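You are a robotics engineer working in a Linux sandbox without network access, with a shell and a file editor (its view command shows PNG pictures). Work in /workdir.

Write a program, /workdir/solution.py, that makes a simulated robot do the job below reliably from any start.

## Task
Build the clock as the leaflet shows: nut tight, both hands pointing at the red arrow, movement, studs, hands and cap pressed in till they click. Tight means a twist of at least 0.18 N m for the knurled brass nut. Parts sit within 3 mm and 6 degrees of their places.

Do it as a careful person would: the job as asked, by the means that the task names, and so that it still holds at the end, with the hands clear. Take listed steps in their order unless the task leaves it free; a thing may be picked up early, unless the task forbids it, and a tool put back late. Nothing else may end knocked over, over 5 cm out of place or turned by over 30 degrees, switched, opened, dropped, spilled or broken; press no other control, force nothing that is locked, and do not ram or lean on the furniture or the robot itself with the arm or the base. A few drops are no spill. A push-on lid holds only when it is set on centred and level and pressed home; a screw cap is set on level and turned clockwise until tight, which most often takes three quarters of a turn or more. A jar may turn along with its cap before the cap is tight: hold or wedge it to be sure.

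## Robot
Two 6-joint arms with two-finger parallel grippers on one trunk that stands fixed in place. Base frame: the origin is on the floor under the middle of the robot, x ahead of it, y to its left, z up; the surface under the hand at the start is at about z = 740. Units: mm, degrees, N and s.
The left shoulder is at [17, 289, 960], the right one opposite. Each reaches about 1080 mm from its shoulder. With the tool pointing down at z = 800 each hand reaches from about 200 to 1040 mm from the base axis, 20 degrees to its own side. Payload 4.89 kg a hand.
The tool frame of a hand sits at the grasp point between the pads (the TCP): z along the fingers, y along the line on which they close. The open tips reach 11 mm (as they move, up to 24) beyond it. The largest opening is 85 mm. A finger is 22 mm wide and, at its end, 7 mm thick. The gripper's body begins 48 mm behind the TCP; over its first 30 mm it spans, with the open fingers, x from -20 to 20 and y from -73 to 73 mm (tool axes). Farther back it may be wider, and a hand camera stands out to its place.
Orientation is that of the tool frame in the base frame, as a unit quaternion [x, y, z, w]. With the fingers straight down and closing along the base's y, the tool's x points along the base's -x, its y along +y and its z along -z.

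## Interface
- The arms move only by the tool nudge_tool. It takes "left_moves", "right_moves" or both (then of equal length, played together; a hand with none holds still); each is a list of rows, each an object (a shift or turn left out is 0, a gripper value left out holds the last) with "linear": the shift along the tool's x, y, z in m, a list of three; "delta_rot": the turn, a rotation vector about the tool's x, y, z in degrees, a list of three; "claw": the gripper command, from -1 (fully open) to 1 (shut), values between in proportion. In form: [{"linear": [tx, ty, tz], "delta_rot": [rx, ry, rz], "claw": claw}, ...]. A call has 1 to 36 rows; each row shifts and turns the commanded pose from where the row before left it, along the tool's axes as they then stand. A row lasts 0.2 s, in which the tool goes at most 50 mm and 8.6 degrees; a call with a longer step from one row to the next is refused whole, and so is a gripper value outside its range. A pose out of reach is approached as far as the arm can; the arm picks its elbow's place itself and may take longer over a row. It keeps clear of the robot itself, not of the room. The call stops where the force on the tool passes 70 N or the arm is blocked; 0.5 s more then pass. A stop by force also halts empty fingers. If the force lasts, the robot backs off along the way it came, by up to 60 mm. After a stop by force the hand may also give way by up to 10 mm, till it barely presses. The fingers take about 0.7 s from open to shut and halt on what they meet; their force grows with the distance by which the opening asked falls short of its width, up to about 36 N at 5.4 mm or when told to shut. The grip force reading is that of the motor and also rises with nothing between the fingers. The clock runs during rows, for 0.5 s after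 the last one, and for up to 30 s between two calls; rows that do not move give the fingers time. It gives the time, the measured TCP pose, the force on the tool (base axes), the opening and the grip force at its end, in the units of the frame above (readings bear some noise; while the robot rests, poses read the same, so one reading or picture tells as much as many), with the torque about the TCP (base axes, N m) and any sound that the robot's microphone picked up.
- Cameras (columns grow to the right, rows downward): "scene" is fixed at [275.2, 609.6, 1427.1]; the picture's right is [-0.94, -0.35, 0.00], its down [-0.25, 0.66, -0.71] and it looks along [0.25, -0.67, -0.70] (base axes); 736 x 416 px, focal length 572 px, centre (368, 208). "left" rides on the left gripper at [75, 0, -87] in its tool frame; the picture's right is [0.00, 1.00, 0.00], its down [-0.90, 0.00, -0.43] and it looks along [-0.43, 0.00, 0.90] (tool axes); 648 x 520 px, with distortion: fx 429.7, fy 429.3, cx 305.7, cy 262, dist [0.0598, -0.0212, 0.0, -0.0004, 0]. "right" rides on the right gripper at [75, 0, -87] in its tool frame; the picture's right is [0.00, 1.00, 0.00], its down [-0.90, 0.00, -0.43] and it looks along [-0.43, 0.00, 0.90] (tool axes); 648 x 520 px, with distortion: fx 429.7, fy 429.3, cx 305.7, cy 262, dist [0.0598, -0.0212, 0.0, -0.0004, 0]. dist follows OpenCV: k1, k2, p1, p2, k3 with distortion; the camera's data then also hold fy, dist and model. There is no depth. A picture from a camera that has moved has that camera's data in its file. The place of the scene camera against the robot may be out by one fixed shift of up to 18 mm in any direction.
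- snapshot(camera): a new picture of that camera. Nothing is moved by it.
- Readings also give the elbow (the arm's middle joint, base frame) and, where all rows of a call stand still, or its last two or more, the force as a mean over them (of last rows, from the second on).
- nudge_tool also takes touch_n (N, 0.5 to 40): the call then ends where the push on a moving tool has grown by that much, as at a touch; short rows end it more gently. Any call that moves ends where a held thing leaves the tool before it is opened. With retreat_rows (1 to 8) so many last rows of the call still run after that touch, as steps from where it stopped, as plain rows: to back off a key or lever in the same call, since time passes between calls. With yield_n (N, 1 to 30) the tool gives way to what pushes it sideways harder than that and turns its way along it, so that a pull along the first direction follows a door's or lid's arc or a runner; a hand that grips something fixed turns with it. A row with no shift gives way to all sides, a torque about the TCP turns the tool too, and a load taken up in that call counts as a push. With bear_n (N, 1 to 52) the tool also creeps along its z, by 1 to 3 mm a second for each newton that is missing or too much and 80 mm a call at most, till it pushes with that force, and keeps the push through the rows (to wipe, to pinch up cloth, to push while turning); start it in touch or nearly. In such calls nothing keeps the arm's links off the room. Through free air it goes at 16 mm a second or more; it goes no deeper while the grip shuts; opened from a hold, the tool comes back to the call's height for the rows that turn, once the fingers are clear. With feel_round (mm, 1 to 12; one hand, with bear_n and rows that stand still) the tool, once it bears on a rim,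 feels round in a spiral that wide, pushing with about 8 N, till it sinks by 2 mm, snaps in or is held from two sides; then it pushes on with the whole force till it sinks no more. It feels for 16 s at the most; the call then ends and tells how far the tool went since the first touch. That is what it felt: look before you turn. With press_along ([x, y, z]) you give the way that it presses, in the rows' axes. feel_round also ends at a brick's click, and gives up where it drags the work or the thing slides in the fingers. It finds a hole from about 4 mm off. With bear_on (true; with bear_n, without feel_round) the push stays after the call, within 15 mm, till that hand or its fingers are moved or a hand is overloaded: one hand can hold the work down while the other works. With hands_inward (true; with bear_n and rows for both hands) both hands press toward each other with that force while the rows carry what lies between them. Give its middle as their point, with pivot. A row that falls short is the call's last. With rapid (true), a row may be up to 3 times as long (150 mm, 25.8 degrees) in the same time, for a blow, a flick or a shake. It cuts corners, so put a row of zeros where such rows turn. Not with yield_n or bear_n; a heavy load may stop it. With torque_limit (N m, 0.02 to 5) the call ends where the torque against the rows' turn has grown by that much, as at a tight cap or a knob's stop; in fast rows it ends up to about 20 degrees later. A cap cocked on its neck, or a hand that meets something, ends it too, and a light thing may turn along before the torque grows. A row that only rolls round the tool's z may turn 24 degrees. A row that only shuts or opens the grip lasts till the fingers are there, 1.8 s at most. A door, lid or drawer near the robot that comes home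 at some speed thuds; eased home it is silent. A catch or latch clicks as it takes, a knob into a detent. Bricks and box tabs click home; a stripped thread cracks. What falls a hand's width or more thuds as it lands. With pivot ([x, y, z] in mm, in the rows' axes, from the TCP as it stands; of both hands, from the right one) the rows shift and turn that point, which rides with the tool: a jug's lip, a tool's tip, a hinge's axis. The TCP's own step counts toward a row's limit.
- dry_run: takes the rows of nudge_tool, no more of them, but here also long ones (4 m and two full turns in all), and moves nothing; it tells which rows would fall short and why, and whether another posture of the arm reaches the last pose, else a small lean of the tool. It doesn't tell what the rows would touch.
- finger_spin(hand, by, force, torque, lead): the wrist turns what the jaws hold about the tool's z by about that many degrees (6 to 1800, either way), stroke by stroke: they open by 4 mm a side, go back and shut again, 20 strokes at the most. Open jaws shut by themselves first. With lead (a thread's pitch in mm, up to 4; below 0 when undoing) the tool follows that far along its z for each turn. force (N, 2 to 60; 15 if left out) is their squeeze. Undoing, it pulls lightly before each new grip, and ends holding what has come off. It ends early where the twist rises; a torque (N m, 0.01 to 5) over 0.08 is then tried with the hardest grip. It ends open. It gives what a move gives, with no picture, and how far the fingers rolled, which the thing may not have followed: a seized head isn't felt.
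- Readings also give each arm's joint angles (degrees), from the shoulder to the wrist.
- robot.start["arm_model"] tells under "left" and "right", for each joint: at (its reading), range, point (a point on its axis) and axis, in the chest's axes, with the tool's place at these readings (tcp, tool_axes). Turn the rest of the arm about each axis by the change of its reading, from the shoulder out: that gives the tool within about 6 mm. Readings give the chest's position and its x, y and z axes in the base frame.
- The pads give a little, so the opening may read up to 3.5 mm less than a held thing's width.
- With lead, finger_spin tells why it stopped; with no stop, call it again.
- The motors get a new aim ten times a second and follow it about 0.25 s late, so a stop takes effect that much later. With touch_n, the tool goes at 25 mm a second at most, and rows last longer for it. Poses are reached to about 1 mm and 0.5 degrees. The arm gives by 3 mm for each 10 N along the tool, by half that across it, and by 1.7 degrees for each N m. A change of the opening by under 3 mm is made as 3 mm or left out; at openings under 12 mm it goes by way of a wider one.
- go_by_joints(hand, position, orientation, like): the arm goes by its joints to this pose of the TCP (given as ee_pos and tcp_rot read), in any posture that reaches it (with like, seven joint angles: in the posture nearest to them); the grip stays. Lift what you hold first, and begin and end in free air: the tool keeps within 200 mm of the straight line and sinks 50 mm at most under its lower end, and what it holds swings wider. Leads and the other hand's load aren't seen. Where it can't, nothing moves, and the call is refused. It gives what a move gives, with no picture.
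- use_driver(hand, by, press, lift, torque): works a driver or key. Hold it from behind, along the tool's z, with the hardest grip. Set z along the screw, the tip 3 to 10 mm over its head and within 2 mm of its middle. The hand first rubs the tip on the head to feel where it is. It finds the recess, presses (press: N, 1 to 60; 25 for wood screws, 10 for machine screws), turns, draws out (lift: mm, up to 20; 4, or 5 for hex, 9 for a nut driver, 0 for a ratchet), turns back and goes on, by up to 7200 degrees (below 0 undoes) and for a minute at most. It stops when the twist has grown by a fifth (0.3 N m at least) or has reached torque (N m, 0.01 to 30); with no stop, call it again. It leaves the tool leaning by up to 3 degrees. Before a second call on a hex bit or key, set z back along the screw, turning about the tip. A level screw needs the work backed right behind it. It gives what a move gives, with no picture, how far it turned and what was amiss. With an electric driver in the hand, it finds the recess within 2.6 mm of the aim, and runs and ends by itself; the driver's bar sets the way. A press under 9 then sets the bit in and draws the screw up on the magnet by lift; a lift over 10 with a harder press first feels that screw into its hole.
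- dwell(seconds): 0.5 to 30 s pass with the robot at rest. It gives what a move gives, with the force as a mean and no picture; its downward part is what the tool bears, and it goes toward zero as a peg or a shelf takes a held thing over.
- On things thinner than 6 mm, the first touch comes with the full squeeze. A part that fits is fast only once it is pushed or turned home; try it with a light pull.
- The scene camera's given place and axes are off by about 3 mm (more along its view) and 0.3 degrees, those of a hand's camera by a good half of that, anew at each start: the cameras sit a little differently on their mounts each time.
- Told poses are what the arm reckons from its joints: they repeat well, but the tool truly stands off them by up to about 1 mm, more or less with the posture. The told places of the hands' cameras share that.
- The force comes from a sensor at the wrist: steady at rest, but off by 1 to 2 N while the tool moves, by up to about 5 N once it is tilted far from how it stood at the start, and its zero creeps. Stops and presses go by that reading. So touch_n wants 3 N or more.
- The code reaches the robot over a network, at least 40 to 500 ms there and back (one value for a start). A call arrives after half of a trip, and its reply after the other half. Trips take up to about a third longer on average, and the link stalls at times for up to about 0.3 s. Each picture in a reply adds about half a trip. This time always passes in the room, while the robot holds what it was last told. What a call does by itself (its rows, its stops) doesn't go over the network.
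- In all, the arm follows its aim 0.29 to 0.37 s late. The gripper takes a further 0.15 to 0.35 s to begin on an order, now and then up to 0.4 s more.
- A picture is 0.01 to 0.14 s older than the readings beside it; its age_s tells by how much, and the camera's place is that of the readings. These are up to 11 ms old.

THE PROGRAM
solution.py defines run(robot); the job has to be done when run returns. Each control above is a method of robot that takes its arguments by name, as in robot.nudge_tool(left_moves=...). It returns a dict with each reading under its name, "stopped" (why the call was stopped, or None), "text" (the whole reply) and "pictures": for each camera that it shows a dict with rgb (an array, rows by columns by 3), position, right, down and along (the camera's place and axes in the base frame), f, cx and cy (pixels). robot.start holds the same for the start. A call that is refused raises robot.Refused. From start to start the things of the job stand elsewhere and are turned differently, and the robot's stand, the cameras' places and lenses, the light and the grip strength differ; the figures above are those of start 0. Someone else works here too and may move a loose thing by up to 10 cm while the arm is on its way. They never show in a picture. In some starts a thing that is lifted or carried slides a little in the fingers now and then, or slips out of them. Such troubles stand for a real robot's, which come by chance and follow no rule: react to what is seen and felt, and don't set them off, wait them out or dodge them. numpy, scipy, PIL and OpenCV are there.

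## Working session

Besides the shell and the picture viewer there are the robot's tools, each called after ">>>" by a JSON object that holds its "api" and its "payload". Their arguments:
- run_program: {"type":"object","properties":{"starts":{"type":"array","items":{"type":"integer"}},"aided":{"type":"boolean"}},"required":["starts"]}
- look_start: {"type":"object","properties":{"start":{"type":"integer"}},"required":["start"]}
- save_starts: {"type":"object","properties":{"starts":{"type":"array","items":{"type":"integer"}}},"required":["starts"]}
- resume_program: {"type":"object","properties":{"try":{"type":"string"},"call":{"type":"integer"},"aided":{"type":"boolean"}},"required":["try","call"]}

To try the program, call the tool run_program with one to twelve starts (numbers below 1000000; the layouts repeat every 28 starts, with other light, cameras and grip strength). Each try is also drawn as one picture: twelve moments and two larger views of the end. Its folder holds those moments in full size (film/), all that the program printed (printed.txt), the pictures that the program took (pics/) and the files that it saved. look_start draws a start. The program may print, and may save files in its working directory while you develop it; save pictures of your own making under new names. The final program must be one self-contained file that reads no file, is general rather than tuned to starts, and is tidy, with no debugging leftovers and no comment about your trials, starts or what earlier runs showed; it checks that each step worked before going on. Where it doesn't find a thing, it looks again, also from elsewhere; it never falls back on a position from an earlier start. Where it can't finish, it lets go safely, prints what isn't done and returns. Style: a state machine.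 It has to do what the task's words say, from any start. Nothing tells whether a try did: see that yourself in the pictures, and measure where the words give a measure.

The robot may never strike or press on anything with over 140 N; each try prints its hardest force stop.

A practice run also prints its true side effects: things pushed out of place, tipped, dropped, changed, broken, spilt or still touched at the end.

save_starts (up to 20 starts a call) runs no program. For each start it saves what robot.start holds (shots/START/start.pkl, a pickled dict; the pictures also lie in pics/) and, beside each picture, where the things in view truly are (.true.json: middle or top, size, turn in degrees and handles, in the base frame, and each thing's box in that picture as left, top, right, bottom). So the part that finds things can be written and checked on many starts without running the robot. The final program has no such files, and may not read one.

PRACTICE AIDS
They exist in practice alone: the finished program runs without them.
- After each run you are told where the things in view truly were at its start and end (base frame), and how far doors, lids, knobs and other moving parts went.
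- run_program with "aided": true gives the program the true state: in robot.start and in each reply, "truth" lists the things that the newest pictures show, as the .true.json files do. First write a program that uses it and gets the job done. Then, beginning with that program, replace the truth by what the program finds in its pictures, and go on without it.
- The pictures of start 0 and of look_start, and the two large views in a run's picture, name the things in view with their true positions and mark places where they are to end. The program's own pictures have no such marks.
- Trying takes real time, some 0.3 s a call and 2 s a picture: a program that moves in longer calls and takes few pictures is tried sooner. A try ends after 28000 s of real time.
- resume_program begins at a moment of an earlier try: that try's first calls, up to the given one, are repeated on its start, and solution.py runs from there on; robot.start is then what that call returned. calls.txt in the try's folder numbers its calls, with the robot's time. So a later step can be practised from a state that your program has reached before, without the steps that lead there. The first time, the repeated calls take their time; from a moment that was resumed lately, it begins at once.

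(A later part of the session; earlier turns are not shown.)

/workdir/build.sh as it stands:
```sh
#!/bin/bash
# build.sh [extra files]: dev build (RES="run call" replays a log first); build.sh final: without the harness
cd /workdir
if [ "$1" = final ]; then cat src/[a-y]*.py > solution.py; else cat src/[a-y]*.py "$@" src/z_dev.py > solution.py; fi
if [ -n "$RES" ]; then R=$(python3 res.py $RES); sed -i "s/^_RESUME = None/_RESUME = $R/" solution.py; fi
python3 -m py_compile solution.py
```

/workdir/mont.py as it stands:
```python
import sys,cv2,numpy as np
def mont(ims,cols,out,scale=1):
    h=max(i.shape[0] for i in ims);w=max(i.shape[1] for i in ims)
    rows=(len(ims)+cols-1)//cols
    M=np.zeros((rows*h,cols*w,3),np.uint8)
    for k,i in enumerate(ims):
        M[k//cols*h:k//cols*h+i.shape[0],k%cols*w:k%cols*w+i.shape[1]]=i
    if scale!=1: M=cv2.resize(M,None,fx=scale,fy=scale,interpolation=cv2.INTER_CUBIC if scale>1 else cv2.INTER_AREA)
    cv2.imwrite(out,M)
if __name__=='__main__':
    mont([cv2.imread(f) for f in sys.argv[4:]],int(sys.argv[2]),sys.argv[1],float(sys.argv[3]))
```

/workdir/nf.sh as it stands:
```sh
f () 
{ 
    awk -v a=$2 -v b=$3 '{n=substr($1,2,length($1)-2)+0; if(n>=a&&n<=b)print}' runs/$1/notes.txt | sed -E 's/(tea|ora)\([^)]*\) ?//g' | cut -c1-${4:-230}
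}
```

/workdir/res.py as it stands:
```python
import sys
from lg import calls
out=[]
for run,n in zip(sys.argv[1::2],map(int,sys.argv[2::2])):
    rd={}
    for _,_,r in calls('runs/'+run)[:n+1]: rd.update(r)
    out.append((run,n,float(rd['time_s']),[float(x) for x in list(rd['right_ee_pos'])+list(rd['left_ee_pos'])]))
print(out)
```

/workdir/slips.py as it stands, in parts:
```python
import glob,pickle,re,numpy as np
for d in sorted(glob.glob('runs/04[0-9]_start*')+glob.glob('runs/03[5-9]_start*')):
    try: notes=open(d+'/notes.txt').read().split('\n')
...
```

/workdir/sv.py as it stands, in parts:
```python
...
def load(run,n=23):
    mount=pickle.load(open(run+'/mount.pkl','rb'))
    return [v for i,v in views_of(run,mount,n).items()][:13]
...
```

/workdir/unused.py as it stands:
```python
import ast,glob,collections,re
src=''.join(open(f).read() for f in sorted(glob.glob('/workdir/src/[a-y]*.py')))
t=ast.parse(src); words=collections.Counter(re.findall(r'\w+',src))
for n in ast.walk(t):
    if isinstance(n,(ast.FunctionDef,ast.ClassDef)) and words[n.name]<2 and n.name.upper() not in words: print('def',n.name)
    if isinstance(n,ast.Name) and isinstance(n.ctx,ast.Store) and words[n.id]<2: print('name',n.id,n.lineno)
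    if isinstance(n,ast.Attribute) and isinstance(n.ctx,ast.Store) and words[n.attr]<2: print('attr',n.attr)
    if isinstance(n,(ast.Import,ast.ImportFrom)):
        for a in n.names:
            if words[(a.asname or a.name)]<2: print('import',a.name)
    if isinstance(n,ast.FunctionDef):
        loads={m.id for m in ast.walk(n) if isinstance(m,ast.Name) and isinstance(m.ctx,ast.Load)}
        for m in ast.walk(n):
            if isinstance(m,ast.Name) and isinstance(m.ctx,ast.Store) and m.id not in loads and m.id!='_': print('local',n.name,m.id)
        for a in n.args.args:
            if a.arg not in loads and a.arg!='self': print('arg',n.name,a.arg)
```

```bash
cd /workdir; sed -i "s#glob.glob('runs/04\[0-9\]_start\*')+glob.glob('runs/03\[5-9\]_start\*')#glob.glob('runs/053_start*')#" slips.py; python3 slips.py | cut -c1-200; cat > lowchk.py <<'E'
# lowest point of every loaded travel against the racks, dial, built parts as the program knew them; and wrist force at its end
import glob,pickle,numpy as np
for d in sorted(glob.glob('runs/053_start*')):
    log=[]
    with open(d+'/log.pkl','rb') as f:
        try:
            while True:
                n,kw,r=pickle.load(f); r.pop('pictures',None); log.append((n,kw,r))
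        except EOFError: pass
    for i,(n,kw,r) in enumerate(log):
        if 'left the tool' in (r.get('stopped') or ''):
            h='left' if 'left_moves' in kw else 'right'
            print(d[9:],i,h,r['stopped'][:75],'| F',np.round(r[h+'_wrist_force'],1),[l[:60] for l in r['text'].splitlines() if l.startswith('heard')])
E
python3 lowchk.py | cut -c1-220; . ./nf.sh; f 053_start203 30 75 170
```

```text
053_start213 orange stud   rows 3 from [ 614. -115.  766.] at [ 614. -115.  811.] -> [([610.0, -113.0, 8.0], '92', 4)]
053_start213 orange stud  stopped in row 3 ( rows 3 from [588.  72. 766.] at [587.  72. 811.] -> [([595.0, 84.0, 10.0], '58', 14)]
053_start215 orange stud  stopped in row 6 ( rows 10 from [706. 189. 810.] at [598.  93. 839.] -> [([647.0, 134.0, 6.0], '180', 64)]
053_start217 movement stopped in row 6 ( rows 17 from [777. 216. 808.] at [690. 144. 826.] -> [([779.0, 120.0, 20.0], '114', 92)]
053_start217 orange stud  stopped in row 3 ( rows 3 from [514. 168. 766.] at [513. 168. 810.] -> [([524.0, 163.0, 6.0], '180', 12)]
053_start217 orange stud  stopped in row 18  rows 24 from [508. -62. 810.] at [517. -35. 845.] -> [([513.0, 40.0, 10.0], '58', 75)]
053_start217 orange stud  stopped in row 6 ( rows 11 from [ 635. -292.  823.] at [ 563. -134.  873.] -> [([649.0, -230.0, 26.0], '92', 129)]
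053_start217 hour hand stopped in row 1 ( rows 4 from [ 732. -133.  827.] at [ 731. -123.  828.] -> []
053_start221 orange stud  stopped in row 1 ( rows 10 from [707. 232. 811.] at [693. 217. 814.] -> [([736.0, 189.0, 6.0], '180', 52)]
start213 484 left stopped in row 3 (left hand): the held thing left the tool; the commanded p | F [ 0.1  0.3 -0.4] []
start215 560 left stopped in row 6 (left hand): the held thing left the tool; the commanded p | F [-0.3 -0.4 -0.1] []
start217 41 left stopped in row 6 (left hand): the held thing left the tool; the commanded p | F [ 0.4  0.3 -0.9] []
start217 430 left stopped in row 3 (left hand): the held thing left the tool; the commanded p | F [-0.8  0.6 -0.7] []
start217 465 right stopped in row 18 (right hand): the held thing left the tool; the commanded | F [1.8 1.4 0. ] []
start217 611 right stopped in row 6 (right hand): the held thing left the tool; the commanded  | F [-0.3  0.8  2.5] []
start217 700 right stopped in row 1 (right hand): the held thing left the tool; the commanded  | F [-1.2 -0.5 -0.3] []
start221 417 left stopped in row 1 (left hand): the held thing left the tool; the commanded p | F [-0.8 -1.1  1.4] []
[30]    take_stock dial [695.5 -23.  738.9] b109.1 racks 2 rest True n=19 cov(778,256,5 t0 m0.08) mov(761,150,8 t0 m0.37) cap(695,-394,6 t0 m0.04) nut(792,-379,4 t0 m0.07
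[30]    errand G(left SET_IN c0 open19 lean0 move([761.5 149.7 739.8] t0 b135 m0.37))
[30] LOOK movement t39
[34]    look_closer move([764.8 149.8 739.8] t0 b23 m0.10) cpu3
[34]     G(left SET_IN c0 open19 lean0 move([764.8 149.8 739.8] t0 b23 m0.10))
[34] PICK movement t74
[36]    adjust [ 0.1  0.  -0. ] m0.08
[38]    touch 4N 1.0 
[39]    grip left 9.2 29N
[40] SET_IN movement t86
[42]    locate_dial True [695.2 -21.8 740.1] b109.0
[42]    fit_held moved [0.5 0.2 0.7] turn 0.1 m0.24
[44]    touch 7N 21.1 stop
[47]    locate_dial True [695.2 -21.6 739.9] b109.0
[47]    fit_held moved [0.4 0.1 0.6] turn 0.1 m0.21
[49]    touch 7N 21.2 stop
[52]    locate_dial True [695.2 -21.6 739.9] b109.0
[52]    fit_held moved [0.2 0.1 0.2] turn 0.8 m0.21
[54]    touch 7N 20.8 stop
[55] movement: it doesn't go into its seat
[55] RECOVER movement t103
[56] SET_ASIDE movement t104
[58]    touch 4N 13.6 stop
[60] SURVEY movement t112
```

```bash
cd /workdir; rm -rf src_054; cp -r src src_054; ./build.sh final; cp solution.py final_054.py; awk 'length>120' solution.py; python3 unused.py; grep -n -i -E "(#|\"\"\").*(trial|earlier|run [0-9]|start [0-9]|debug|todo)" solution.py; grep -n "print(\|open(\|import " solution.py
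```

```text
def __str__
7:import itertools
8:from collections import namedtuple
9:from dataclasses import dataclass
10:from enum import Enum, auto
11:from functools import cached_property, lru_cache
13:import cv2
14:import numpy as np
15:from scipy.optimize import least_squares
16:from scipy.spatial import ConvexHull
17:from scipy.spatial.transform import Rotation
1788:                print(f"{self.step or 'inspection'}: {trouble}")
2081:        print("Not done: " + ", ".join(missing) if missing else "The clock is built.")
```

>>> {"api": "run_program", "payload": {"starts": [223,224,225,226,227,228,229,230,231,232,233,234]}}

```text
start 223: the program ran to its end; ended at 1314 s after 653 calls; force stops 0; side effects: none; picture: runs/054_start223/film.png
truly, at the start (base frame, mm): marbled clock dial middle [816.0, -75.0, 748.0], turned 92.0 degrees; yellow centre cover middle [839.0, 243.0, 745.0], turned -139.0 degrees; steel washer middle [849.0, -321.0, 758.0], turned -88.0 degrees; small orange stud middle [650.0, 235.0, 748.0], turned 162.0 degrees; large teal stud middle [686.0, 168.0, 760.0], turned -84.0 degrees; small orange stud middle [644.0, -2.0, 748.0], turned 83.0 degrees; small orange stud middle [724.0, 213.0, 760.0], turned -84.0 degrees; small orange stud middle [728.0, 172.0, 760.0], turned -84.0 degrees; large teal stud middle [621.0, -45.0, 750.0], turned 44.0 degrees; small orange stud middle [600.0, -210.0, 748.0], turned 97.0 degrees; small orange stud middle [645.0, -249.0, 748.0], turned 11.0 degrees; large teal stud middle [569.0, -333.0, 750.0], turned 163.0 degrees; large teal stud middle [741.0, -227.0, 760.0], turned -92.0 degrees; small orange stud middle [740.0, -269.0, 760.0], turned -92.0 degrees; small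 orange stud middle [700.0, -348.0, 750.0], turned 167.0 degrees; clock movement middle [856.0, 96.0, 758.0], turned 157.0 degrees
truly, at the end (base frame, mm): marbled clock dial middle [808.0, -77.0, 748.0], turned 92.0 degrees; yellow centre cover middle [807.0, -76.0, 762.0], turned -152.0 degrees; small orange stud middle [743.0, -118.0, 758.0], turned 33.0 degrees; large teal stud middle [885.0, -74.0, 758.0], turned 39.0 degrees; small orange stud middle [873.0, -36.0, 758.0], turned 48.0 degrees; small orange stud middle [843.0, -9.0, 758.0], turned -96.0 degrees; small orange stud middle [766.0, -12.0, 758.0], turned -81.0 degrees; large teal stud middle [805.0, 0.0, 758.0], turned 46.0 degrees; small orange stud middle [849.0, -142.0, 758.0], turned 100.0 degrees; small orange stud middle [876.0, -113.0, 758.0], turned 17.0 degrees; large teal stud middle [811.0, -154.0, 758.0], turned 165.0 degrees; large teal stud middle [731.0, -80.0, 758.0], turned -75.0 degrees; small orange stud middle [739.0, -41.0, 758.0], turned -60.0 degrees; small orange stud middle [772.0, -145.0, 758.0], turned 45.0 degrees; knurled brass nut middle [808.0, -77.0, 774.0], turned 13.0 degrees; short hour hand middle [789.0, -78.0, 782.0], turned 93.0 degrees
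nut: a move fell short: stopped in row 6 (right hand): the held thing left the tool
orange stud at 8 o'clock: a move fell short: stopped in row 12 (left hand): the held thing left the tool
The clock is built.

start 224: the program ran to its end; ended at 1405 s after 761 calls; force stops 0; side effects: none; picture: runs/054_start224/film.png
truly, at the start (base frame, mm): marbled clock dial middle [656.0, -22.0, 748.0], turned 179.0 degrees; yellow centre cover middle [690.0, 269.0, 745.0], turned 112.0 degrees; steel washer middle [709.0, -291.0, 758.0], turned -80.0 degrees; small orange stud middle [473.0, 234.0, 748.0], turned -94.0 degrees; large teal stud middle [454.0, 76.0, 750.0], turned -92.0 degrees; small orange stud middle [496.0, 138.0, 748.0], turned 57.0 degrees; small orange stud middle [558.0, 288.0, 748.0], turned 142.0 degrees; small orange stud middle [625.0, 186.0, 748.0], turned 29.0 degrees; large teal stud middle [583.0, 138.0, 760.0], turned -90.0 degrees; small orange stud middle [436.0, -141.0, 750.0], turned 143.0 degrees; small orange stud middle [541.0, -220.0, 760.0], turned -90.0 degrees; large teal stud middle [488.0, -285.0, 750.0], turned 53.0 degrees; large teal stud middle [583.0, -178.0, 760.0], turned -90.0 degrees; small orange stud middle [583.0, -220.0, 760.0], turned -90.0 degrees; small orange stud middle [616.0, -259.0, 748.0], turned -166.0 degrees; clock movement middle [723.0, 139.0, 758.0], turned -15.0 degrees
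truly, at the end (base frame, mm): marbled clock dial middle [656.0, -21.0, 748.0], turned 178.0 degrees; yellow centre cover middle [655.0, -21.0, 762.0], turned 77.0 degrees; small orange stud middle [724.0, 15.0, 758.0], turned 57.0 degrees; large teal stud middle [658.0, 55.0, 758.0], turned -78.0 degrees; small orange stud middle [620.0, 46.0, 758.0], turned 164.0 degrees; small orange stud middle [722.0, -62.0, 758.0], turned 112.0 degrees; small orange stud middle [591.0, 19.0, 758.0], turned 153.0 degrees; large teal stud middle [579.0, -19.0, 758.0], turned -92.0 degrees; small orange stud middle [697.0, 44.0, 758.0], turned -26.0 degrees; small orange stud middle [588.0, -58.0, 758.0], turned -26.0 degrees; large teal stud middle [733.0, -24.0, 758.0], turned 66.0 degrees; large teal stud middle [654.0, -98.0, 758.0], turned -91.0 degrees; small orange stud middle [616.0, -87.0, 758.0], turned -76.0 degrees; small orange stud middle [693.0, -89.0, 758.0], turned -154.0 degrees; clock movement middle [656.0, -21.0, 773.0], turned 178.0 degrees; knurled brass nut middle [656.0, -21.0, 774.0], turned 113.0 degrees
orange stud at 5 o'clock: it slipped out of the fingers
orange stud at 5 o'clock: a move fell short: stopped in row 6 (left hand): the held thing left the tool
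hour hand: a move fell short: stopped in row 5 (right hand): the held thing left the tool
The clock is built.

start 225: the program ran to its end; ended at 1142 s after 612 calls; force stops 0; side effects: none; picture: runs/054_start225/film.png
truly, at the start (base frame, mm): marbled clock dial middle [572.0, 23.0, 748.0], turned -90.0 degrees; yellow centre cover middle [402.0, 67.0, 745.0], turned -56.0 degrees; steel washer middle [675.0, -215.0, 758.0], turned -90.0 degrees; small orange stud middle [488.0, 303.0, 748.0], turned -54.0 degrees; large teal stud middle [401.0, 192.0, 750.0], turned 75.0 degrees; small orange stud middle [362.0, 120.0, 748.0], turned -8.0 degrees; small orange stud middle [619.0, 260.0, 748.0], turned 116.0 degrees; small orange stud middle [583.0, 230.0, 760.0], turned -90.0 degrees; large teal stud middle [679.0, 161.0, 750.0], turned 72.0 degrees; small orange stud middle [474.0, -132.0, 748.0], turned 144.0 degrees; small orange stud middle [542.0, -167.0, 760.0], turned -81.0 degrees; large teal stud middle [481.0, -302.0, 750.0], turned 8.0 degrees; large teal stud middle [576.0, -118.0, 760.0], turned -81.0 degrees; small orange stud middle [583.0, -160.0, 760.0], turned -81.0 degrees; small orange stud middle [590.0, -201.0, 760.0], turned -81.0 degrees; clock movement middle [773.0, 185.0, 766.0], turned -69.0 degrees
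truly, at the end (base frame, mm): marbled clock dial middle [570.0, 22.0, 748.0], turned -91.0 degrees; yellow centre cover middle [570.0, 22.0, 762.0], turned -59.0 degrees; small orange stud middle [610.0, 88.0, 758.0], turned 91.0 degrees; large teal stud middle [572.0, 99.0, 758.0], turned 74.0 degrees; small orange stud middle [533.0, 89.0, 758.0], turned 115.0 degrees; small orange stud middle [638.0, 59.0, 758.0], turned -169.0 degrees; small orange stud middle [531.0, -44.0, 758.0], turned -107.0 degrees; large teal stud middle [569.0, -55.0, 758.0], turned 56.0 degrees; small orange stud middle [505.0, 62.0, 758.0], turned -118.0 degrees; small orange stud middle [608.0, -46.0, 758.0], turned -82.0 degrees; large teal stud middle [493.0, 23.0, 758.0], turned 37.0 degrees; large teal stud middle [647.0, 20.0, 758.0], turned -82.0 degrees; small orange stud middle [636.0, -18.0, 758.0], turned -82.0 degrees; small orange stud middle [503.0, -15.0, 758.0], turned -22.0 degrees; knurled brass nut middle [570.0, 22.0, 774.0], turned -28.0 degrees; short hour hand middle [589.0, 22.0, 782.0], turned -91.0 degrees
orange stud at 11 o'clock: a move fell short: stopped in row 4 (left hand): the held thing left the tool
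minute hand: it slipped out of the fingers
minute hand: it slipped out of the fingers
The clock is built.

start 226: the program ran to its end; ended at 932 s after 509 calls; force stops 0; side effects: none; picture: runs/054_start226/film.png
truly, at the start (base frame, mm): marbled clock dial middle [702.0, -34.0, 748.0], turned -85.0 degrees; yellow centre cover middle [442.0, 274.0, 745.0], turned 109.0 degrees; steel washer middle [714.0, -294.0, 758.0], turned -90.0 degrees; small orange stud middle [480.0, 251.0, 748.0], turned -79.0 degrees; large teal stud middle [481.0, 118.0, 760.0], turned -106.0 degrees; small orange stud middle [449.0, 48.0, 748.0], turned -108.0 degrees; small orange stud middle [634.0, 197.0, 748.0], turned 150.0 degrees; small orange stud middle [521.0, 107.0, 760.0], turned -106.0 degrees; large teal stud middle [619.0, 145.0, 750.0], turned -51.0 degrees; small orange stud middle [495.0, -176.0, 748.0], turned -65.0 degrees; small orange stud middle [541.0, -220.0, 760.0], turned -90.0 degrees; large teal stud middle [579.0, -319.0, 750.0], turned -148.0 degrees; large teal stud middle [583.0, -178.0, 760.0], turned -90.0 degrees; small orange stud middle [618.0, -245.0, 748.0], turned 91.0 degrees; small orange stud middle [583.0, -262.0, 760.0], turned -90.0 degrees; clock movement middle [760.0, 190.0, 758.0], turned 66.0 degrees
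truly, at the end (base frame, mm): marbled clock dial middle [701.0, -34.0, 748.0], turned -85.0 degrees; yellow centre cover middle [701.0, -34.0, 762.0], turned 99.0 degrees; small orange stud middle [734.0, 36.0, 758.0], turned 102.0 degrees; large teal stud middle [625.0, -40.0, 758.0], turned -102.0 degrees; small orange stud middle [765.0, 10.0, 758.0], turned 36.0 degrees; small orange stud middle [632.0, -1.0, 758.0], turned 129.0 degrees; small orange stud middle [771.0, -67.0, 758.0], turned -133.0 degrees; large teal stud middle [708.0, -111.0, 758.0], turned -62.0 degrees; small orange stud middle [657.0, 29.0, 758.0], turned -73.0 degrees; small orange stud middle [745.0, -97.0, 758.0], turned -85.0 degrees; large teal stud middle [695.0, 43.0, 758.0], turned -145.0 degrees; large teal stud middle [778.0, -28.0, 758.0], turned -86.0 degrees; small orange stud middle [638.0, -78.0, 758.0], turned -110.0 degrees; small orange stud middle [669.0, -104.0, 758.0], turned -85.0 degrees; knurled brass nut middle [701.0, -34.0, 774.0], turned 4.0 degrees; short hour hand middle [720.0, -32.0, 782.0], turned -85.0 degrees
The clock is built.

start 227: the program ran to its end; ended at 1166 s after 627 calls; force stops 0; side effects: none; picture: runs/054_start227/film.png
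truly, at the start (base frame, mm): marbled clock dial middle [768.0, 24.0, 748.0], turned -85.0 degrees; yellow centre cover middle [908.0, 386.0, 745.0], turned -36.0 degrees; steel washer middle [830.0, -276.0, 758.0], turned -91.0 degrees; small orange stud middle [614.0, 303.0, 748.0], turned -171.0 degrees; large teal stud middle [691.0, 230.0, 760.0], turned -90.0 degrees; small orange stud middle [657.0, 177.0, 748.0], turned 89.0 degrees; small orange stud middle [733.0, 272.0, 760.0], turned -90.0 degrees; small orange stud middle [768.0, 258.0, 748.0], turned 34.0 degrees; large teal stud middle [733.0, 188.0, 760.0], turned -90.0 degrees; small orange stud middle [624.0, -78.0, 748.0], turned -146.0 degrees; small orange stud middle [601.0, -154.0, 748.0], turned 79.0 degrees; large teal stud middle [586.0, -208.0, 750.0], turned -99.0 degrees; large teal stud middle [725.0, -116.0, 760.0], turned -87.0 degrees; small orange stud middle [727.0, -158.0, 760.0], turned -87.0 degrees; small orange stud middle [734.0, -248.0, 750.0], turned -178.0 degrees; clock movement middle [857.0, 204.0, 758.0], turned -30.0 degrees
truly, at the end (base frame, mm): marbled clock dial middle [766.0, 23.0, 748.0], turned -86.0 degrees; yellow centre cover middle [766.0, 23.0, 762.0], turned -153.0 degrees; steel washer middle [766.0, 23.0, 769.0], turned -91.0 degrees; small orange stud middle [723.0, 86.0, 758.0], turned 110.0 degrees; large teal stud middle [690.0, 17.0, 758.0], turned -101.0 degrees; small orange stud middle [800.0, 92.0, 758.0], turned 150.0 degrees; small orange stud middle [810.0, -41.0, 758.0], turned -101.0 degrees; small orange stud middle [830.0, 66.0, 758.0], turned -28.0 degrees; large teal stud middle [772.0, -54.0, 758.0], turned -101.0 degrees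; small orange stud middle [733.0, -47.0, 758.0], turned -105.0 degrees; small orange stud middle [703.0, -21.0, 758.0], turned -131.0 degrees; large teal stud middle [761.0, 99.0, 758.0], turned -129.0 degrees; large teal stud middle [843.0, 28.0, 758.0], turned -83.0 degrees; small orange stud middle [836.0, -11.0, 758.0], turned -68.0 degrees; small orange stud middle [697.0, 56.0, 758.0], turned 32.0 degrees; knurled brass nut middle [767.0, 23.0, 774.0], turned -2.0 degrees
teal stud at 9 o'clock: the teal stud doesn't lie as it was seen
The clock is built.

start 228: the program ran to its end; ended at 1027 s after 553 calls; force stops 0; side effects: none; picture: runs/054_start228/film.png
truly, at the start (base frame, mm): marbled clock dial middle [634.0, 36.0, 748.0], turned -86.0 degrees; yellow centre cover middle [738.0, 285.0, 745.0], turned -94.0 degrees; steel washer middle [685.0, -234.0, 758.0], turned -95.0 degrees; small orange stud middle [551.0, 318.0, 748.0], turned -42.0 degrees; large teal stud middle [496.0, 264.0, 760.0], turned -119.0 degrees; small orange stud middle [498.0, 155.0, 748.0], turned 44.0 degrees; small orange stud middle [712.0, 293.0, 758.0], turned -130.0 degrees; small orange stud middle [568.0, 232.0, 748.0], turned -164.0 degrees; large teal stud middle [633.0, 219.0, 750.0], turned 44.0 degrees; small orange stud middle [539.0, -115.0, 748.0], turned -143.0 degrees; small orange stud middle [487.0, -191.0, 748.0], turned 91.0 degrees; large teal stud middle [562.0, -281.0, 750.0], turned 178.0 degrees; large teal stud middle [598.0, -144.0, 760.0], turned -90.0 degrees; small orange stud middle [598.0, -186.0, 760.0], turned -90.0 degrees; small orange stud middle [599.0, -228.0, 760.0], turned -90.0 degrees; clock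 movement middle [716.0, 199.0, 758.0], turned 0.0 degrees
truly, at the end (base frame, mm): marbled clock dial middle [633.0, 34.0, 748.0], turned -86.0 degrees; yellow centre cover middle [633.0, 34.0, 762.0], turned -107.0 degrees; small orange stud middle [590.0, 98.0, 758.0], turned 76.0 degrees; large teal stud middle [556.0, 29.0, 758.0], turned -130.0 degrees; small orange stud middle [599.0, -35.0, 758.0], turned 126.0 degrees; small orange stud middle [667.0, 103.0, 758.0], turned 88.0 degrees; small orange stud middle [569.0, -9.0, 758.0], turned 56.0 degrees; large teal stud middle [710.0, 39.0, 758.0], turned 32.0 degrees; small orange stud middle [697.0, 77.0, 758.0], turned -158.0 degrees; small orange stud middle [564.0, 68.0, 758.0], turned -154.0 degrees; large teal stud middle [628.0, 111.0, 758.0], turned -179.0 degrees; large teal stud middle [638.0, -43.0, 758.0], turned -86.0 degrees; small orange stud middle [702.0, 0.0, 758.0], turned -86.0 degrees; small orange stud middle [676.0, -30.0, 758.0], turned -85.0 degrees; knurled brass nut middle [633.0, 34.0, 774.0], turned 120.0 degrees; short hour hand middle [652.0, 35.0, 782.0], turned -87.0 degrees
The clock is built.

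start 229: the program ran to its end; ended at 1025 s after 551 calls; force stops 0; side effects: none; picture: runs/054_start229/film.png
truly, at the start (base frame, mm): marbled clock dial middle [486.0, -8.0, 748.0], turned -84.0 degrees; yellow centre cover middle [761.0, 210.0, 745.0], turned -37.0 degrees; steel washer middle [751.0, -242.0, 758.0], turned -90.0 degrees; small orange stud middle [563.0, 272.0, 748.0], turned 64.0 degrees; large teal stud middle [528.0, 203.0, 750.0], turned 73.0 degrees; small orange stud middle [591.0, 138.0, 760.0], turned -90.0 degrees; small orange stud middle [686.0, 289.0, 748.0], turned -137.0 degrees; small orange stud middle [633.0, 180.0, 760.0], turned -90.0 degrees; large teal stud middle [798.0, 8.0, 750.0], turned -76.0 degrees; small orange stud middle [553.0, -161.0, 748.0], turned -100.0 degrees; small orange stud middle [556.0, -224.0, 748.0], turned 35.0 degrees; large teal stud middle [480.0, -176.0, 750.0], turned -74.0 degrees; large teal stud middle [691.0, -54.0, 750.0], turned -170.0 degrees; small orange stud middle [665.0, -217.0, 750.0], turned 111.0 degrees; small orange stud middle [671.0, -304.0, 750.0], turned -88.0 degrees; clock movement middle [633.0, 9.0, 758.0], turned 53.0 degrees
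truly, at the end (base frame, mm): marbled clock dial middle [485.0, -8.0, 748.0], turned -85.0 degrees; yellow centre cover middle [486.0, -8.0, 762.0], turned -61.0 degrees; small orange stud middle [555.0, -40.0, 758.0], turned -114.0 degrees; small orange stud middle [530.0, -71.0, 758.0], turned -70.0 degrees; large teal stud middle [478.0, 68.0, 758.0], turned -86.0 degrees; small orange stud middle [518.0, 62.0, 758.0], turned -137.0 degrees; small orange stud middle [548.0, 36.0, 758.0], turned -101.0 degrees; large teal stud middle [562.0, -1.0, 758.0], turned -68.0 degrees; large teal stud middle [493.0, -85.0, 758.0], turned -165.0 degrees; small orange stud middle [453.0, -78.0, 758.0], turned -76.0 degrees; clock movement middle [485.0, -8.0, 773.0], turned -84.0 degrees; knurled brass nut middle [485.0, -8.0, 774.0], turned -147.0 degrees
The clock is built.

start 230: the program ran to its end; ended at 1408 s after 670 calls; force stops 0; side effects: none; picture: runs/054_start230/film.png
truly, at the start (base frame, mm): marbled clock dial middle [777.0, 18.0, 748.0], turned 171.0 degrees; yellow centre cover middle [476.0, 244.0, 745.0], turned -22.0 degrees; steel washer middle [804.0, -271.0, 758.0], turned -113.0 degrees; small orange stud middle [661.0, 250.0, 760.0], turned -83.0 degrees; large teal stud middle [510.0, 76.0, 750.0], turned 76.0 degrees; small orange stud middle [671.0, 166.0, 760.0], turned -83.0 degrees; small orange stud middle [702.0, 255.0, 760.0], turned -83.0 degrees; small orange stud middle [743.0, 220.0, 748.0], turned -39.0 degrees; large teal stud middle [713.0, 172.0, 760.0], turned -83.0 degrees; small orange stud middle [604.0, -116.0, 748.0], turned -156.0 degrees; small orange stud middle [641.0, -170.0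, 760.0], turned -90.0 degrees; large teal stud middle [462.0, -225.0, 750.0], turned 24.0 degrees; large teal stud middle [683.0, -128.0, 760.0], turned -90.0 degrees; small orange stud middle [683.0, -170.0, 760.0], turned -90.0 degrees; small orange stud middle [710.0, -264.0, 748.0], turned 3.0 degrees; clock movement middle [827.0, 205.0, 758.0], turned 60.0 degrees
truly, at the end (base frame, mm): marbled clock dial middle [779.0, 18.0, 748.0], turned 171.0 degrees; yellow centre cover middle [779.0, 18.0, 762.0], turned -35.0 degrees; steel washer middle [778.0, 18.0, 769.0], turned -117.0 degrees; small orange stud middle [827.0, 78.0, 758.0], turned -91.0 degrees; large teal stud middle [791.0, 94.0, 758.0], turned 81.0 degrees; small orange stud middle [730.0, -42.0, 758.0], turned -92.0 degrees; small orange stud middle [751.0, 90.0, 758.0], turned -107.0 degrees; small orange stud middle [806.0, -54.0, 758.0], turned 140.0 degrees; large teal stud middle [766.0, -58.0, 758.0], turned -91.0 degrees; small orange stud middle [838.0, -31.0, 758.0], turned -84.0 degrees; small orange stud middle [719.0, 67.0, 758.0], turned -84.0 degrees; large teal stud middle [855.0, 6.0, 758.0], turned 68.0 degrees; large teal stud middle [703.0, 30.0, 758.0], turned -83.0 degrees; small orange stud middle [707.0, -9.0, 758.0], turned -39.0 degrees; small orange stud middle [851.0, 45.0, 758.0], turned -135.0 degrees; knurled brass nut middle [779.0, 18.0, 774.0], turned -179.0 degrees
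teal stud at 9 o'clock: the teal stud doesn't lie as it was seen
minute hand: it slipped out of the fingers
The clock is built.

start 231: the program ran to its end; ended at 1109 s after 511 calls; force stops 0; side effects: none; picture: runs/054_start231/film.png
truly, at the start (base frame, mm): marbled clock dial middle [695.0, -23.0, 748.0], turned 19.0 degrees; yellow centre cover middle [778.0, 255.0, 745.0], turned -178.0 degrees; steel washer middle [784.0, -287.0, 758.0], turned -90.0 degrees; small orange stud middle [645.0, 276.0, 748.0], turned 19.0 degrees; large teal stud middle [548.0, 133.0, 750.0], turned 2.0 degrees; small orange stud middle [596.0, 147.0, 748.0], turned -52.0 degrees; small orange stud middle [676.0, 240.0, 760.0], turned -92.0 degrees; small orange stud middle [675.0, 198.0, 760.0], turned -92.0 degrees; large teal stud middle [674.0, 156.0, 760.0], turned -92.0 degrees; small orange stud middle [588.0, -174.0, 748.0], turned 111.0 degrees; small orange stud middle [607.0, -231.0, 748.0], turned 57.0 degrees; large teal stud middle [566.0, -321.0, 750.0], turned 27.0 degrees; large teal stud middle [683.0, -178.0, 760.0], turned -90.0 degrees; small orange stud middle [683.0, -220.0, 760.0], turned -90.0 degrees; small orange stud middle [659.0, -341.0, 750.0], turned -142.0 degrees; clock movement middle [764.0, 149.0, 766.0], turned -67.0 degrees
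truly, at the end (base frame, mm): marbled clock dial middle [694.0, -23.0, 748.0], turned 19.0 degrees; yellow centre cover middle [694.0, -23.0, 762.0], turned 155.0 degrees; steel washer middle [694.0, -22.0, 769.0], turned -58.0 degrees; small orange stud middle [680.0, -98.0, 758.0], turned 97.0 degrees; large teal stud middle [719.0, -95.0, 758.0], turned -9.0 degrees; small orange stud middle [619.0, -8.0, 758.0], turned 109.0 degrees; small orange stud middle [770.0, -37.0, 758.0], turned -117.0 degrees; small orange stud middle [744.0, 36.0, 758.0], turned -103.0 degrees; large teal stud middle [767.0, 3.0, 758.0], turned -88.0 degrees; small orange stud middle [752.0, -73.0, 758.0], turned -79.0 degrees; small orange stud middle [636.0, 28.0, 758.0], turned -60.0 degrees; large teal stud middle [621.0, -48.0, 758.0], turned 32.0 degrees; large teal stud middle [669.0, 50.0, 758.0], turned -85.0 degrees; small orange stud middle [709.0, 53.0, 758.0], turned -85.0 degrees; small orange stud middle [644.0, -81.0, 758.0], turned -124.0 degrees; clock movement middle [694.0, -23.0, 773.0], turned 19.0 degrees
The clock is built.

start 232: the program ran to its end; ended at 1055 s after 533 calls; force stops 0; side effects: none; picture: runs/054_start232/film.png
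truly, at the start (base frame, mm): marbled clock dial middle [670.0, 23.0, 748.0], turned -175.0 degrees; yellow centre cover middle [842.0, 22.0, 745.0], turned -39.0 degrees; steel washer middle [875.0, -219.0, 758.0], turned -87.0 degrees; small orange stud middle [607.0, 302.0, 748.0], turned 174.0 degrees; large teal stud middle [633.0, 226.0, 760.0], turned -91.0 degrees; small orange stud middle [632.0, 184.0, 760.0], turned -91.0 degrees; small orange stud middle [755.0, 322.0, 748.0], turned 84.0 degrees; small orange stud middle [788.0, 239.0, 748.0], turned -162.0 degrees; large teal stud middle [800.0, 194.0, 750.0], turned -110.0 degrees; small orange stud middle [617.0, -122.0, 748.0], turned -165.0 degrees; small orange stud middle [612.0, -165.0, 748.0], turned -72.0 degrees; large teal stud middle [690.0, -203.0, 760.0], turned -92.0 degrees; large teal stud middle [774.0, -116.0, 750.0], turned -91.0 degrees; small orange stud middle [733.0, -162.0, 760.0], turned -92.0 degrees; small orange stud middle [771.0, -250.0, 750.0], turned 47.0 degrees; clock movement middle [849.0, 113.0, 758.0], turned 115.0 degrees
truly, at the end (base frame, mm): marbled clock dial middle [668.0, 23.0, 748.0], turned -176.0 degrees; yellow centre cover middle [668.0, 22.0, 762.0], turned -36.0 degrees; small orange stud middle [732.0, 66.0, 758.0], turned 93.0 degrees; large teal stud middle [674.0, -54.0, 758.0], turned -103.0 degrees; small orange stud middle [635.0, -46.0, 758.0], turned -103.0 degrees; small orange stud middle [711.0, -41.0, 758.0], turned 108.0 degrees; small orange stud middle [702.0, 92.0, 758.0], turned 123.0 degrees; large teal stud middle [592.0, 17.0, 758.0], turned -121.0 degrees; small orange stud middle [599.0, 56.0, 758.0], turned -137.0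 degrees; small orange stud middle [625.0, 87.0, 758.0], turned -85.0 degrees; large teal stud middle [663.0, 100.0, 758.0], turned -87.0 degrees; large teal stud middle [745.0, 28.0, 758.0], turned -53.0 degrees; small orange stud middle [605.0, -20.0, 758.0], turned -132.0 degrees; small orange stud middle [738.0, -11.0, 758.0], turned 142.0 degrees; knurled brass nut middle [668.0, 23.0, 774.0], turned 114.0 degrees; short hour hand middle [670.0, 4.0, 782.0], turned -176.0 degrees
The clock is built.

start 233: the program ran to its end; ended at 1191 s after 639 calls; force stops 0; side effects: none; picture: runs/054_start233/film.png
truly, at the start (base frame, mm): marbled clock dial middle [741.0, 36.0, 748.0], turned 86.0 degrees; yellow centre cover middle [774.0, 321.0, 745.0], turned -81.0 degrees; steel washer middle [776.0, -227.0, 758.0], turned -96.0 degrees; small orange stud middle [629.0, 272.0, 760.0], turned -89.0 degrees; large teal stud middle [630.0, 230.0, 760.0], turned -89.0 degrees; small orange stud middle [570.0, 194.0, 748.0], turned 61.0 degrees; small orange stud middle [752.0, 313.0, 758.0], turned 14.0 degrees; small orange stud middle [720.0, 226.0, 748.0], turned 157.0 degrees; large teal stud middle [755.0, 181.0, 750.0], turned -137.0 degrees; small orange stud middle [595.0, -116.0, 748.0], turned 58.0 degrees; small orange stud middle [599.0, -190.0, 748.0], turned -169.0 degrees; large teal stud middle [589.0, -241.0, 750.0], turned -83.0 degrees; large teal stud middle [694.0, -109.0, 760.0], turned -91.0 degrees; small orange stud middle [693.0, -151.0, 760.0], turned -91.0 degrees; small orange stud middle [705.0, -269.0, 750.0], turned 39.0 degrees; clock movement middle [818.0, 205.0, 758.0], turned -88.0 degrees
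truly, at the end (base frame, mm): marbled clock dial middle [741.0, 36.0, 748.0], turned 85.0 degrees; yellow centre cover middle [741.0, 36.0, 762.0], turned -89.0 degrees; steel washer middle [741.0, 35.0, 769.0], turned -95.0 degrees; small orange stud middle [709.0, 106.0, 758.0], turned -109.0 degrees; large teal stud middle [818.0, 29.0, 758.0], turned -94.0 degrees; small orange stud middle [773.0, -34.0, 758.0], turned 118.0 degrees; small orange stud middle [786.0, 99.0, 758.0], turned 104.0 degrees; small orange stud middle [811.0, 68.0, 758.0], turned 42.0 degrees; large teal stud middle [664.0, 43.0, 758.0], turned -142.0 degrees; small orange stud middle [804.0, -9.0, 758.0], turned -63.0 degrees; small orange stud middle [671.0, 4.0, 758.0], turned -138.0 degrees; large teal stud middle [734.0, -41.0, 758.0], turned -73.0 degrees; large teal stud middle [748.0, 113.0, 758.0], turned -81.0 degrees; small orange stud middle [678.0, 80.0, 758.0], turned -81.0 degrees; small orange stud middle [697.0, -27.0, 758.0], turned 105.0 degrees; knurled brass nut middle [741.0, 36.0, 774.0], turned 88.0 degrees
orange stud at 10 o'clock: the fingers closed to 0 mm, not to 6 mm
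The clock is built.

start 234: the program ran to its end; ended at 1217 s after 629 calls; force stops 0; side effects: none; picture: runs/054_start234/film.png
truly, at the start (base frame, mm): marbled clock dial middle [605.0, 32.0, 748.0], turned -92.0 degrees; yellow centre cover middle [755.0, 88.0, 745.0], turned 177.0 degrees; steel washer middle [722.0, -244.0, 758.0], turned -100.0 degrees; large teal stud middle [398.0, 175.0, 750.0], turned 134.0 degrees; small orange stud middle [455.0, 190.0, 748.0], turned -43.0 degrees; small orange stud middle [629.0, 294.0, 748.0], turned -50.0 degrees; small orange stud middle [583.0, 230.0, 760.0], turned -90.0 degrees; large teal stud middle [583.0, 188.0, 760.0], turned -90.0 degrees; small orange stud middle [492.0, -99.0, 748.0], turned 102.0 degrees; small orange stud middle [485.0, -142.0, 750.0], turned 153.0 degrees; large teal stud middle [453.0, -104.0, 750.0], turned -37.0 degrees; large teal stud middle [583.0, -93.0, 750.0], turned 6.0 degrees; small orange stud middle [613.0, -180.0, 748.0], turned -165.0 degrees; small orange stud middle [613.0, -261.0, 748.0], turned -14.0 degrees; clock movement middle [679.0, 178.0, 758.0], turned 139.0 degrees; knurled brass nut middle [635.0, -356.0, 744.0], turned -47.0 degrees
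truly, at the end (base frame, mm): marbled clock dial middle [604.0, 33.0, 748.0], turned -91.0 degrees; yellow centre cover middle [604.0, 33.0, 762.0], turned 175.0 degrees; small orange stud middle [538.0, 72.0, 758.0], turned 111.0 degrees; large teal stud middle [606.0, 110.0, 758.0], turned 132.0 degrees; small orange stud middle [537.0, -5.0, 758.0], turned 57.0 degrees; small orange stud middle [644.0, 99.0, 758.0], turned 129.0 degrees; small orange stud middle [670.0, -7.0, 758.0], turned -137.0 degrees; large teal stud middle [603.0, -44.0, 758.0], turned -92.0 degrees; small orange stud middle [642.0, -35.0, 758.0], turned 110.0 degrees; small orange stud middle [565.0, -33.0, 758.0], turned -4.0 degrees; large teal stud middle [527.0, 34.0, 758.0], turned -38.0 degrees; large teal stud middle [681.0, 31.0, 758.0], turned 5.0 degrees; small orange stud middle [672.0, 70.0, 758.0], turned 66.0 degrees; small orange stud middle [567.0, 100.0, 758.0], turned -98.0 degrees; knurled brass nut middle [604.0, 33.0, 774.0], turned -53.0 degrees; short hour hand middle [623.0, 32.0, 782.0], turned -92.0 degrees
orange stud at 8 o'clock: it slipped out of the fingers
minute hand: it slipped out of the fingers
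The clock is built.
```

```bash
cd /workdir; cat > last2.py <<'E'
import glob,cv2,json,numpy as np
from mont import mont
T={223:(808,-77,92),224:(656,-21,178),225:(570,22,-91),226:(701,-34,-85),227:(766,23,-86),228:(633,34,-86),229:(485,-8,-85),230:(779,18,171),231:(694,-23,19),232:(668,23,-176),233:(741,36,85),234:(604,33,-91)}
ims=[]
for s,(x,y,yaw) in T.items():
    f=sorted(glob.glob(f'runs/054_start{s}/pics/*.png'),key=lambda s:int(s.split('/')[-1].split('_')[0]))[-1]
    c=json.load(open(f[:-3]+'json')); im=cv2.imread(f)
    R=np.array([c['right'],c['down'],c['along']]); K=np.array([[c['f'],0,c['cx']],[0,c['fy'],c['cy']],[0,0,1]])
    P=lambda p:cv2.projectPoints(((np.array(p,float)-c['position'])@R.T).reshape(-1,1,3),np.zeros(3),np.zeros(3),K,np.array(c['dist'],float))[0].reshape(-1,2)
    h=lambda a:np.array([np.cos(np.radians(a)),np.sin(np.radians(a)),0])
    o=np.array([x,y,791.3])
    big=cv2.resize(im,None,fx=2,fy=2,interpolation=cv2.INTER_CUBIC)
    for da,col in((0,(0,255,0)),(6,(255,120,0)),(-6,(255,120,0))):
        a,b=(P([o+25*h(yaw+90+da),o+72*h(yaw+90+da)])*2+0.5).round().astype(int); cv2.line(big,tuple(a),tuple(b),col,1,cv2.LINE_AA)
    cv2.drawMarker(big,tuple((P([(x,y,806.5)])[0]*2+0.5).round().astype(int)),(255,255,255),0,12,1)
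    m=(P([(x,y,760)])[0]*2).astype(int); crop=cv2.resize(big[m[1]-290:m[1]+290,m[0]-290:m[0]+290],(400,400),interpolation=cv2.INTER_AREA)
    cv2.putText(crop,str(s),(5,25),0,0.8,(255,255,255),2); ims.append(crop)
mont(ims,4,'v/m.png',1.0)
E
python3 last2.py; cmp solution.py final_054.py && cmp solution.py runs/054_start234/solution.py && echo same
```

```text
same
```

View /workdir/v/m.png

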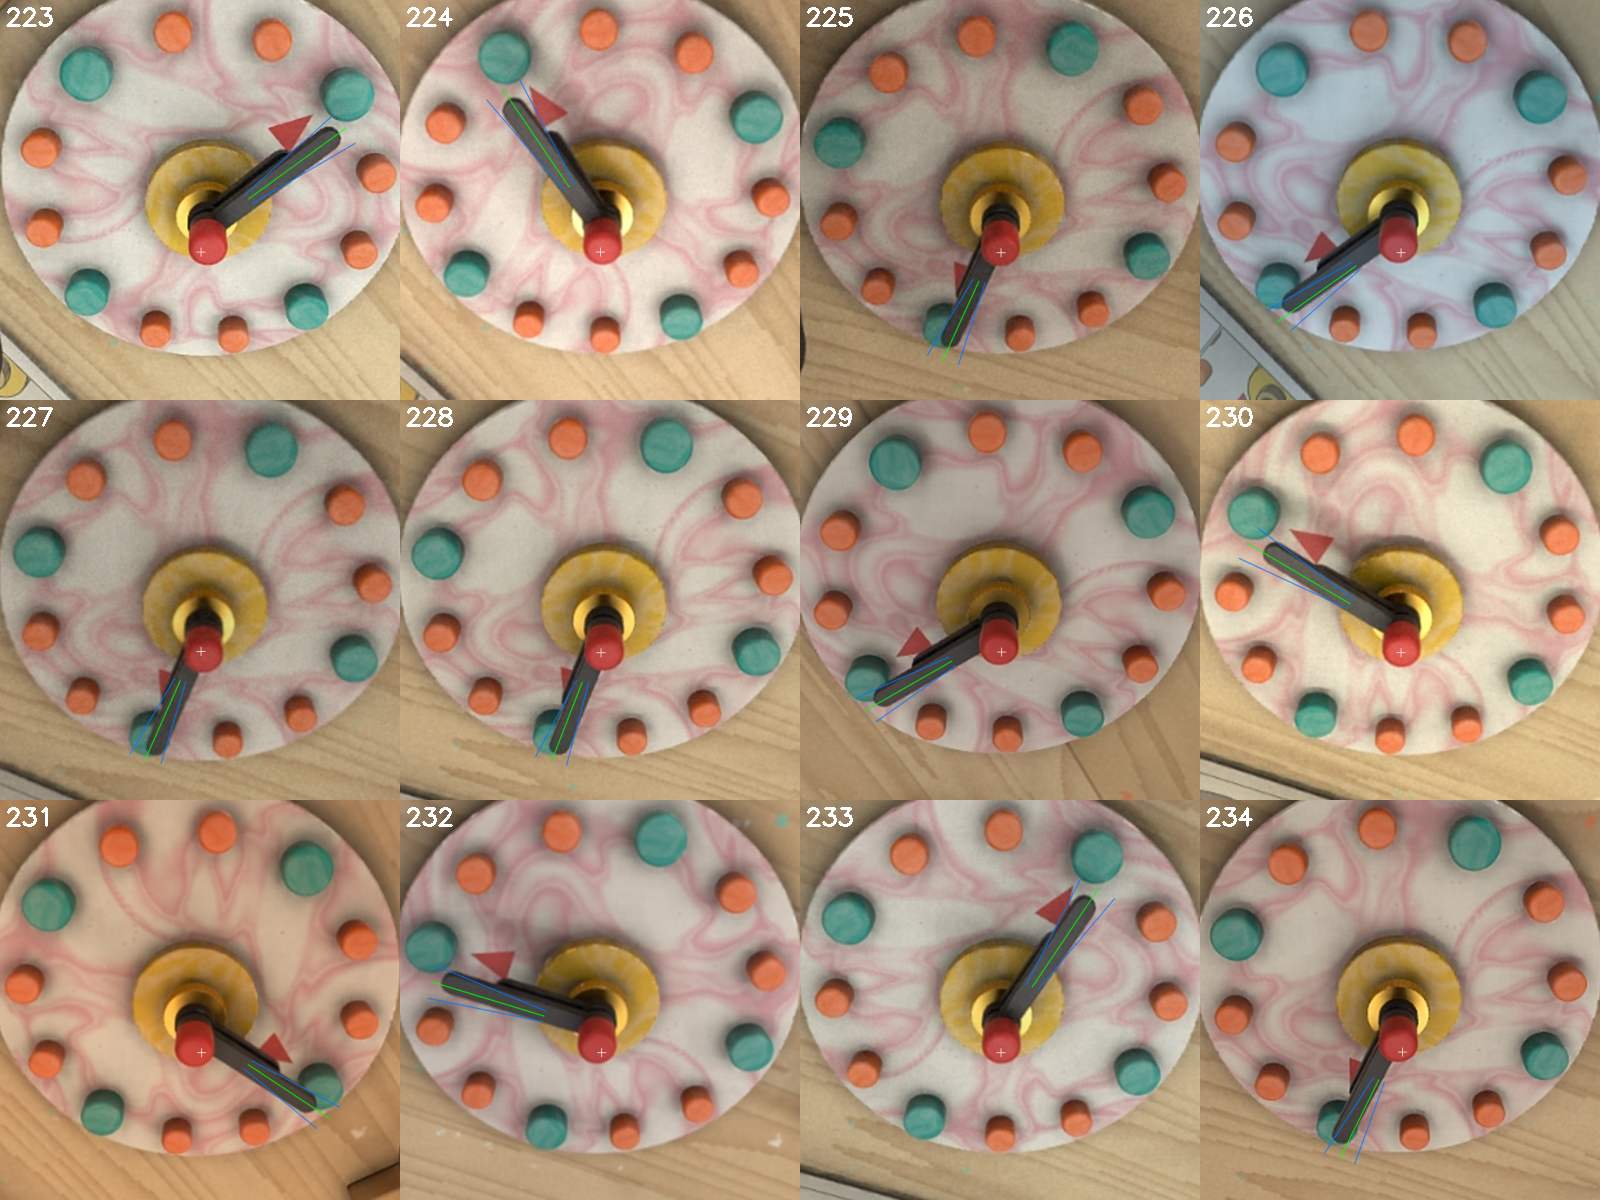

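```bash
cd /workdir; cat > pre.py <<'E'
# the pictures just before and after the last surveys of a final-build try
import glob,cv2,sys
from mont import mont
ims=[]
for s,n in ((225,2),(230,1),(234,1)):
    fs=sorted(glob.glob(f'runs/054_start{s}/pics/*.png'),key=lambda s:int(s.split('/')[-1].split('_')[0]))
    left=[i for i,f in enumerate(fs) if f.endswith('left.png') and i+7<len(fs) and all(fs[i+k].endswith('left.png' if k%2==0 else 'right.png') for k in range(8))]
    for i in left[-n:]:
        for j in (i-2,i-1,i+7,i+12):
            im=cv2.imread(fs[j]); cv2.putText(im,f'{s} '+fs[j].split('/')[-1],(5,35),0,1.1,(255,255,255),2); ims.append(im)
mont(ims,4,'v/m.png',0.6)
E
python3 pre.py
```

```text
(no output)
```

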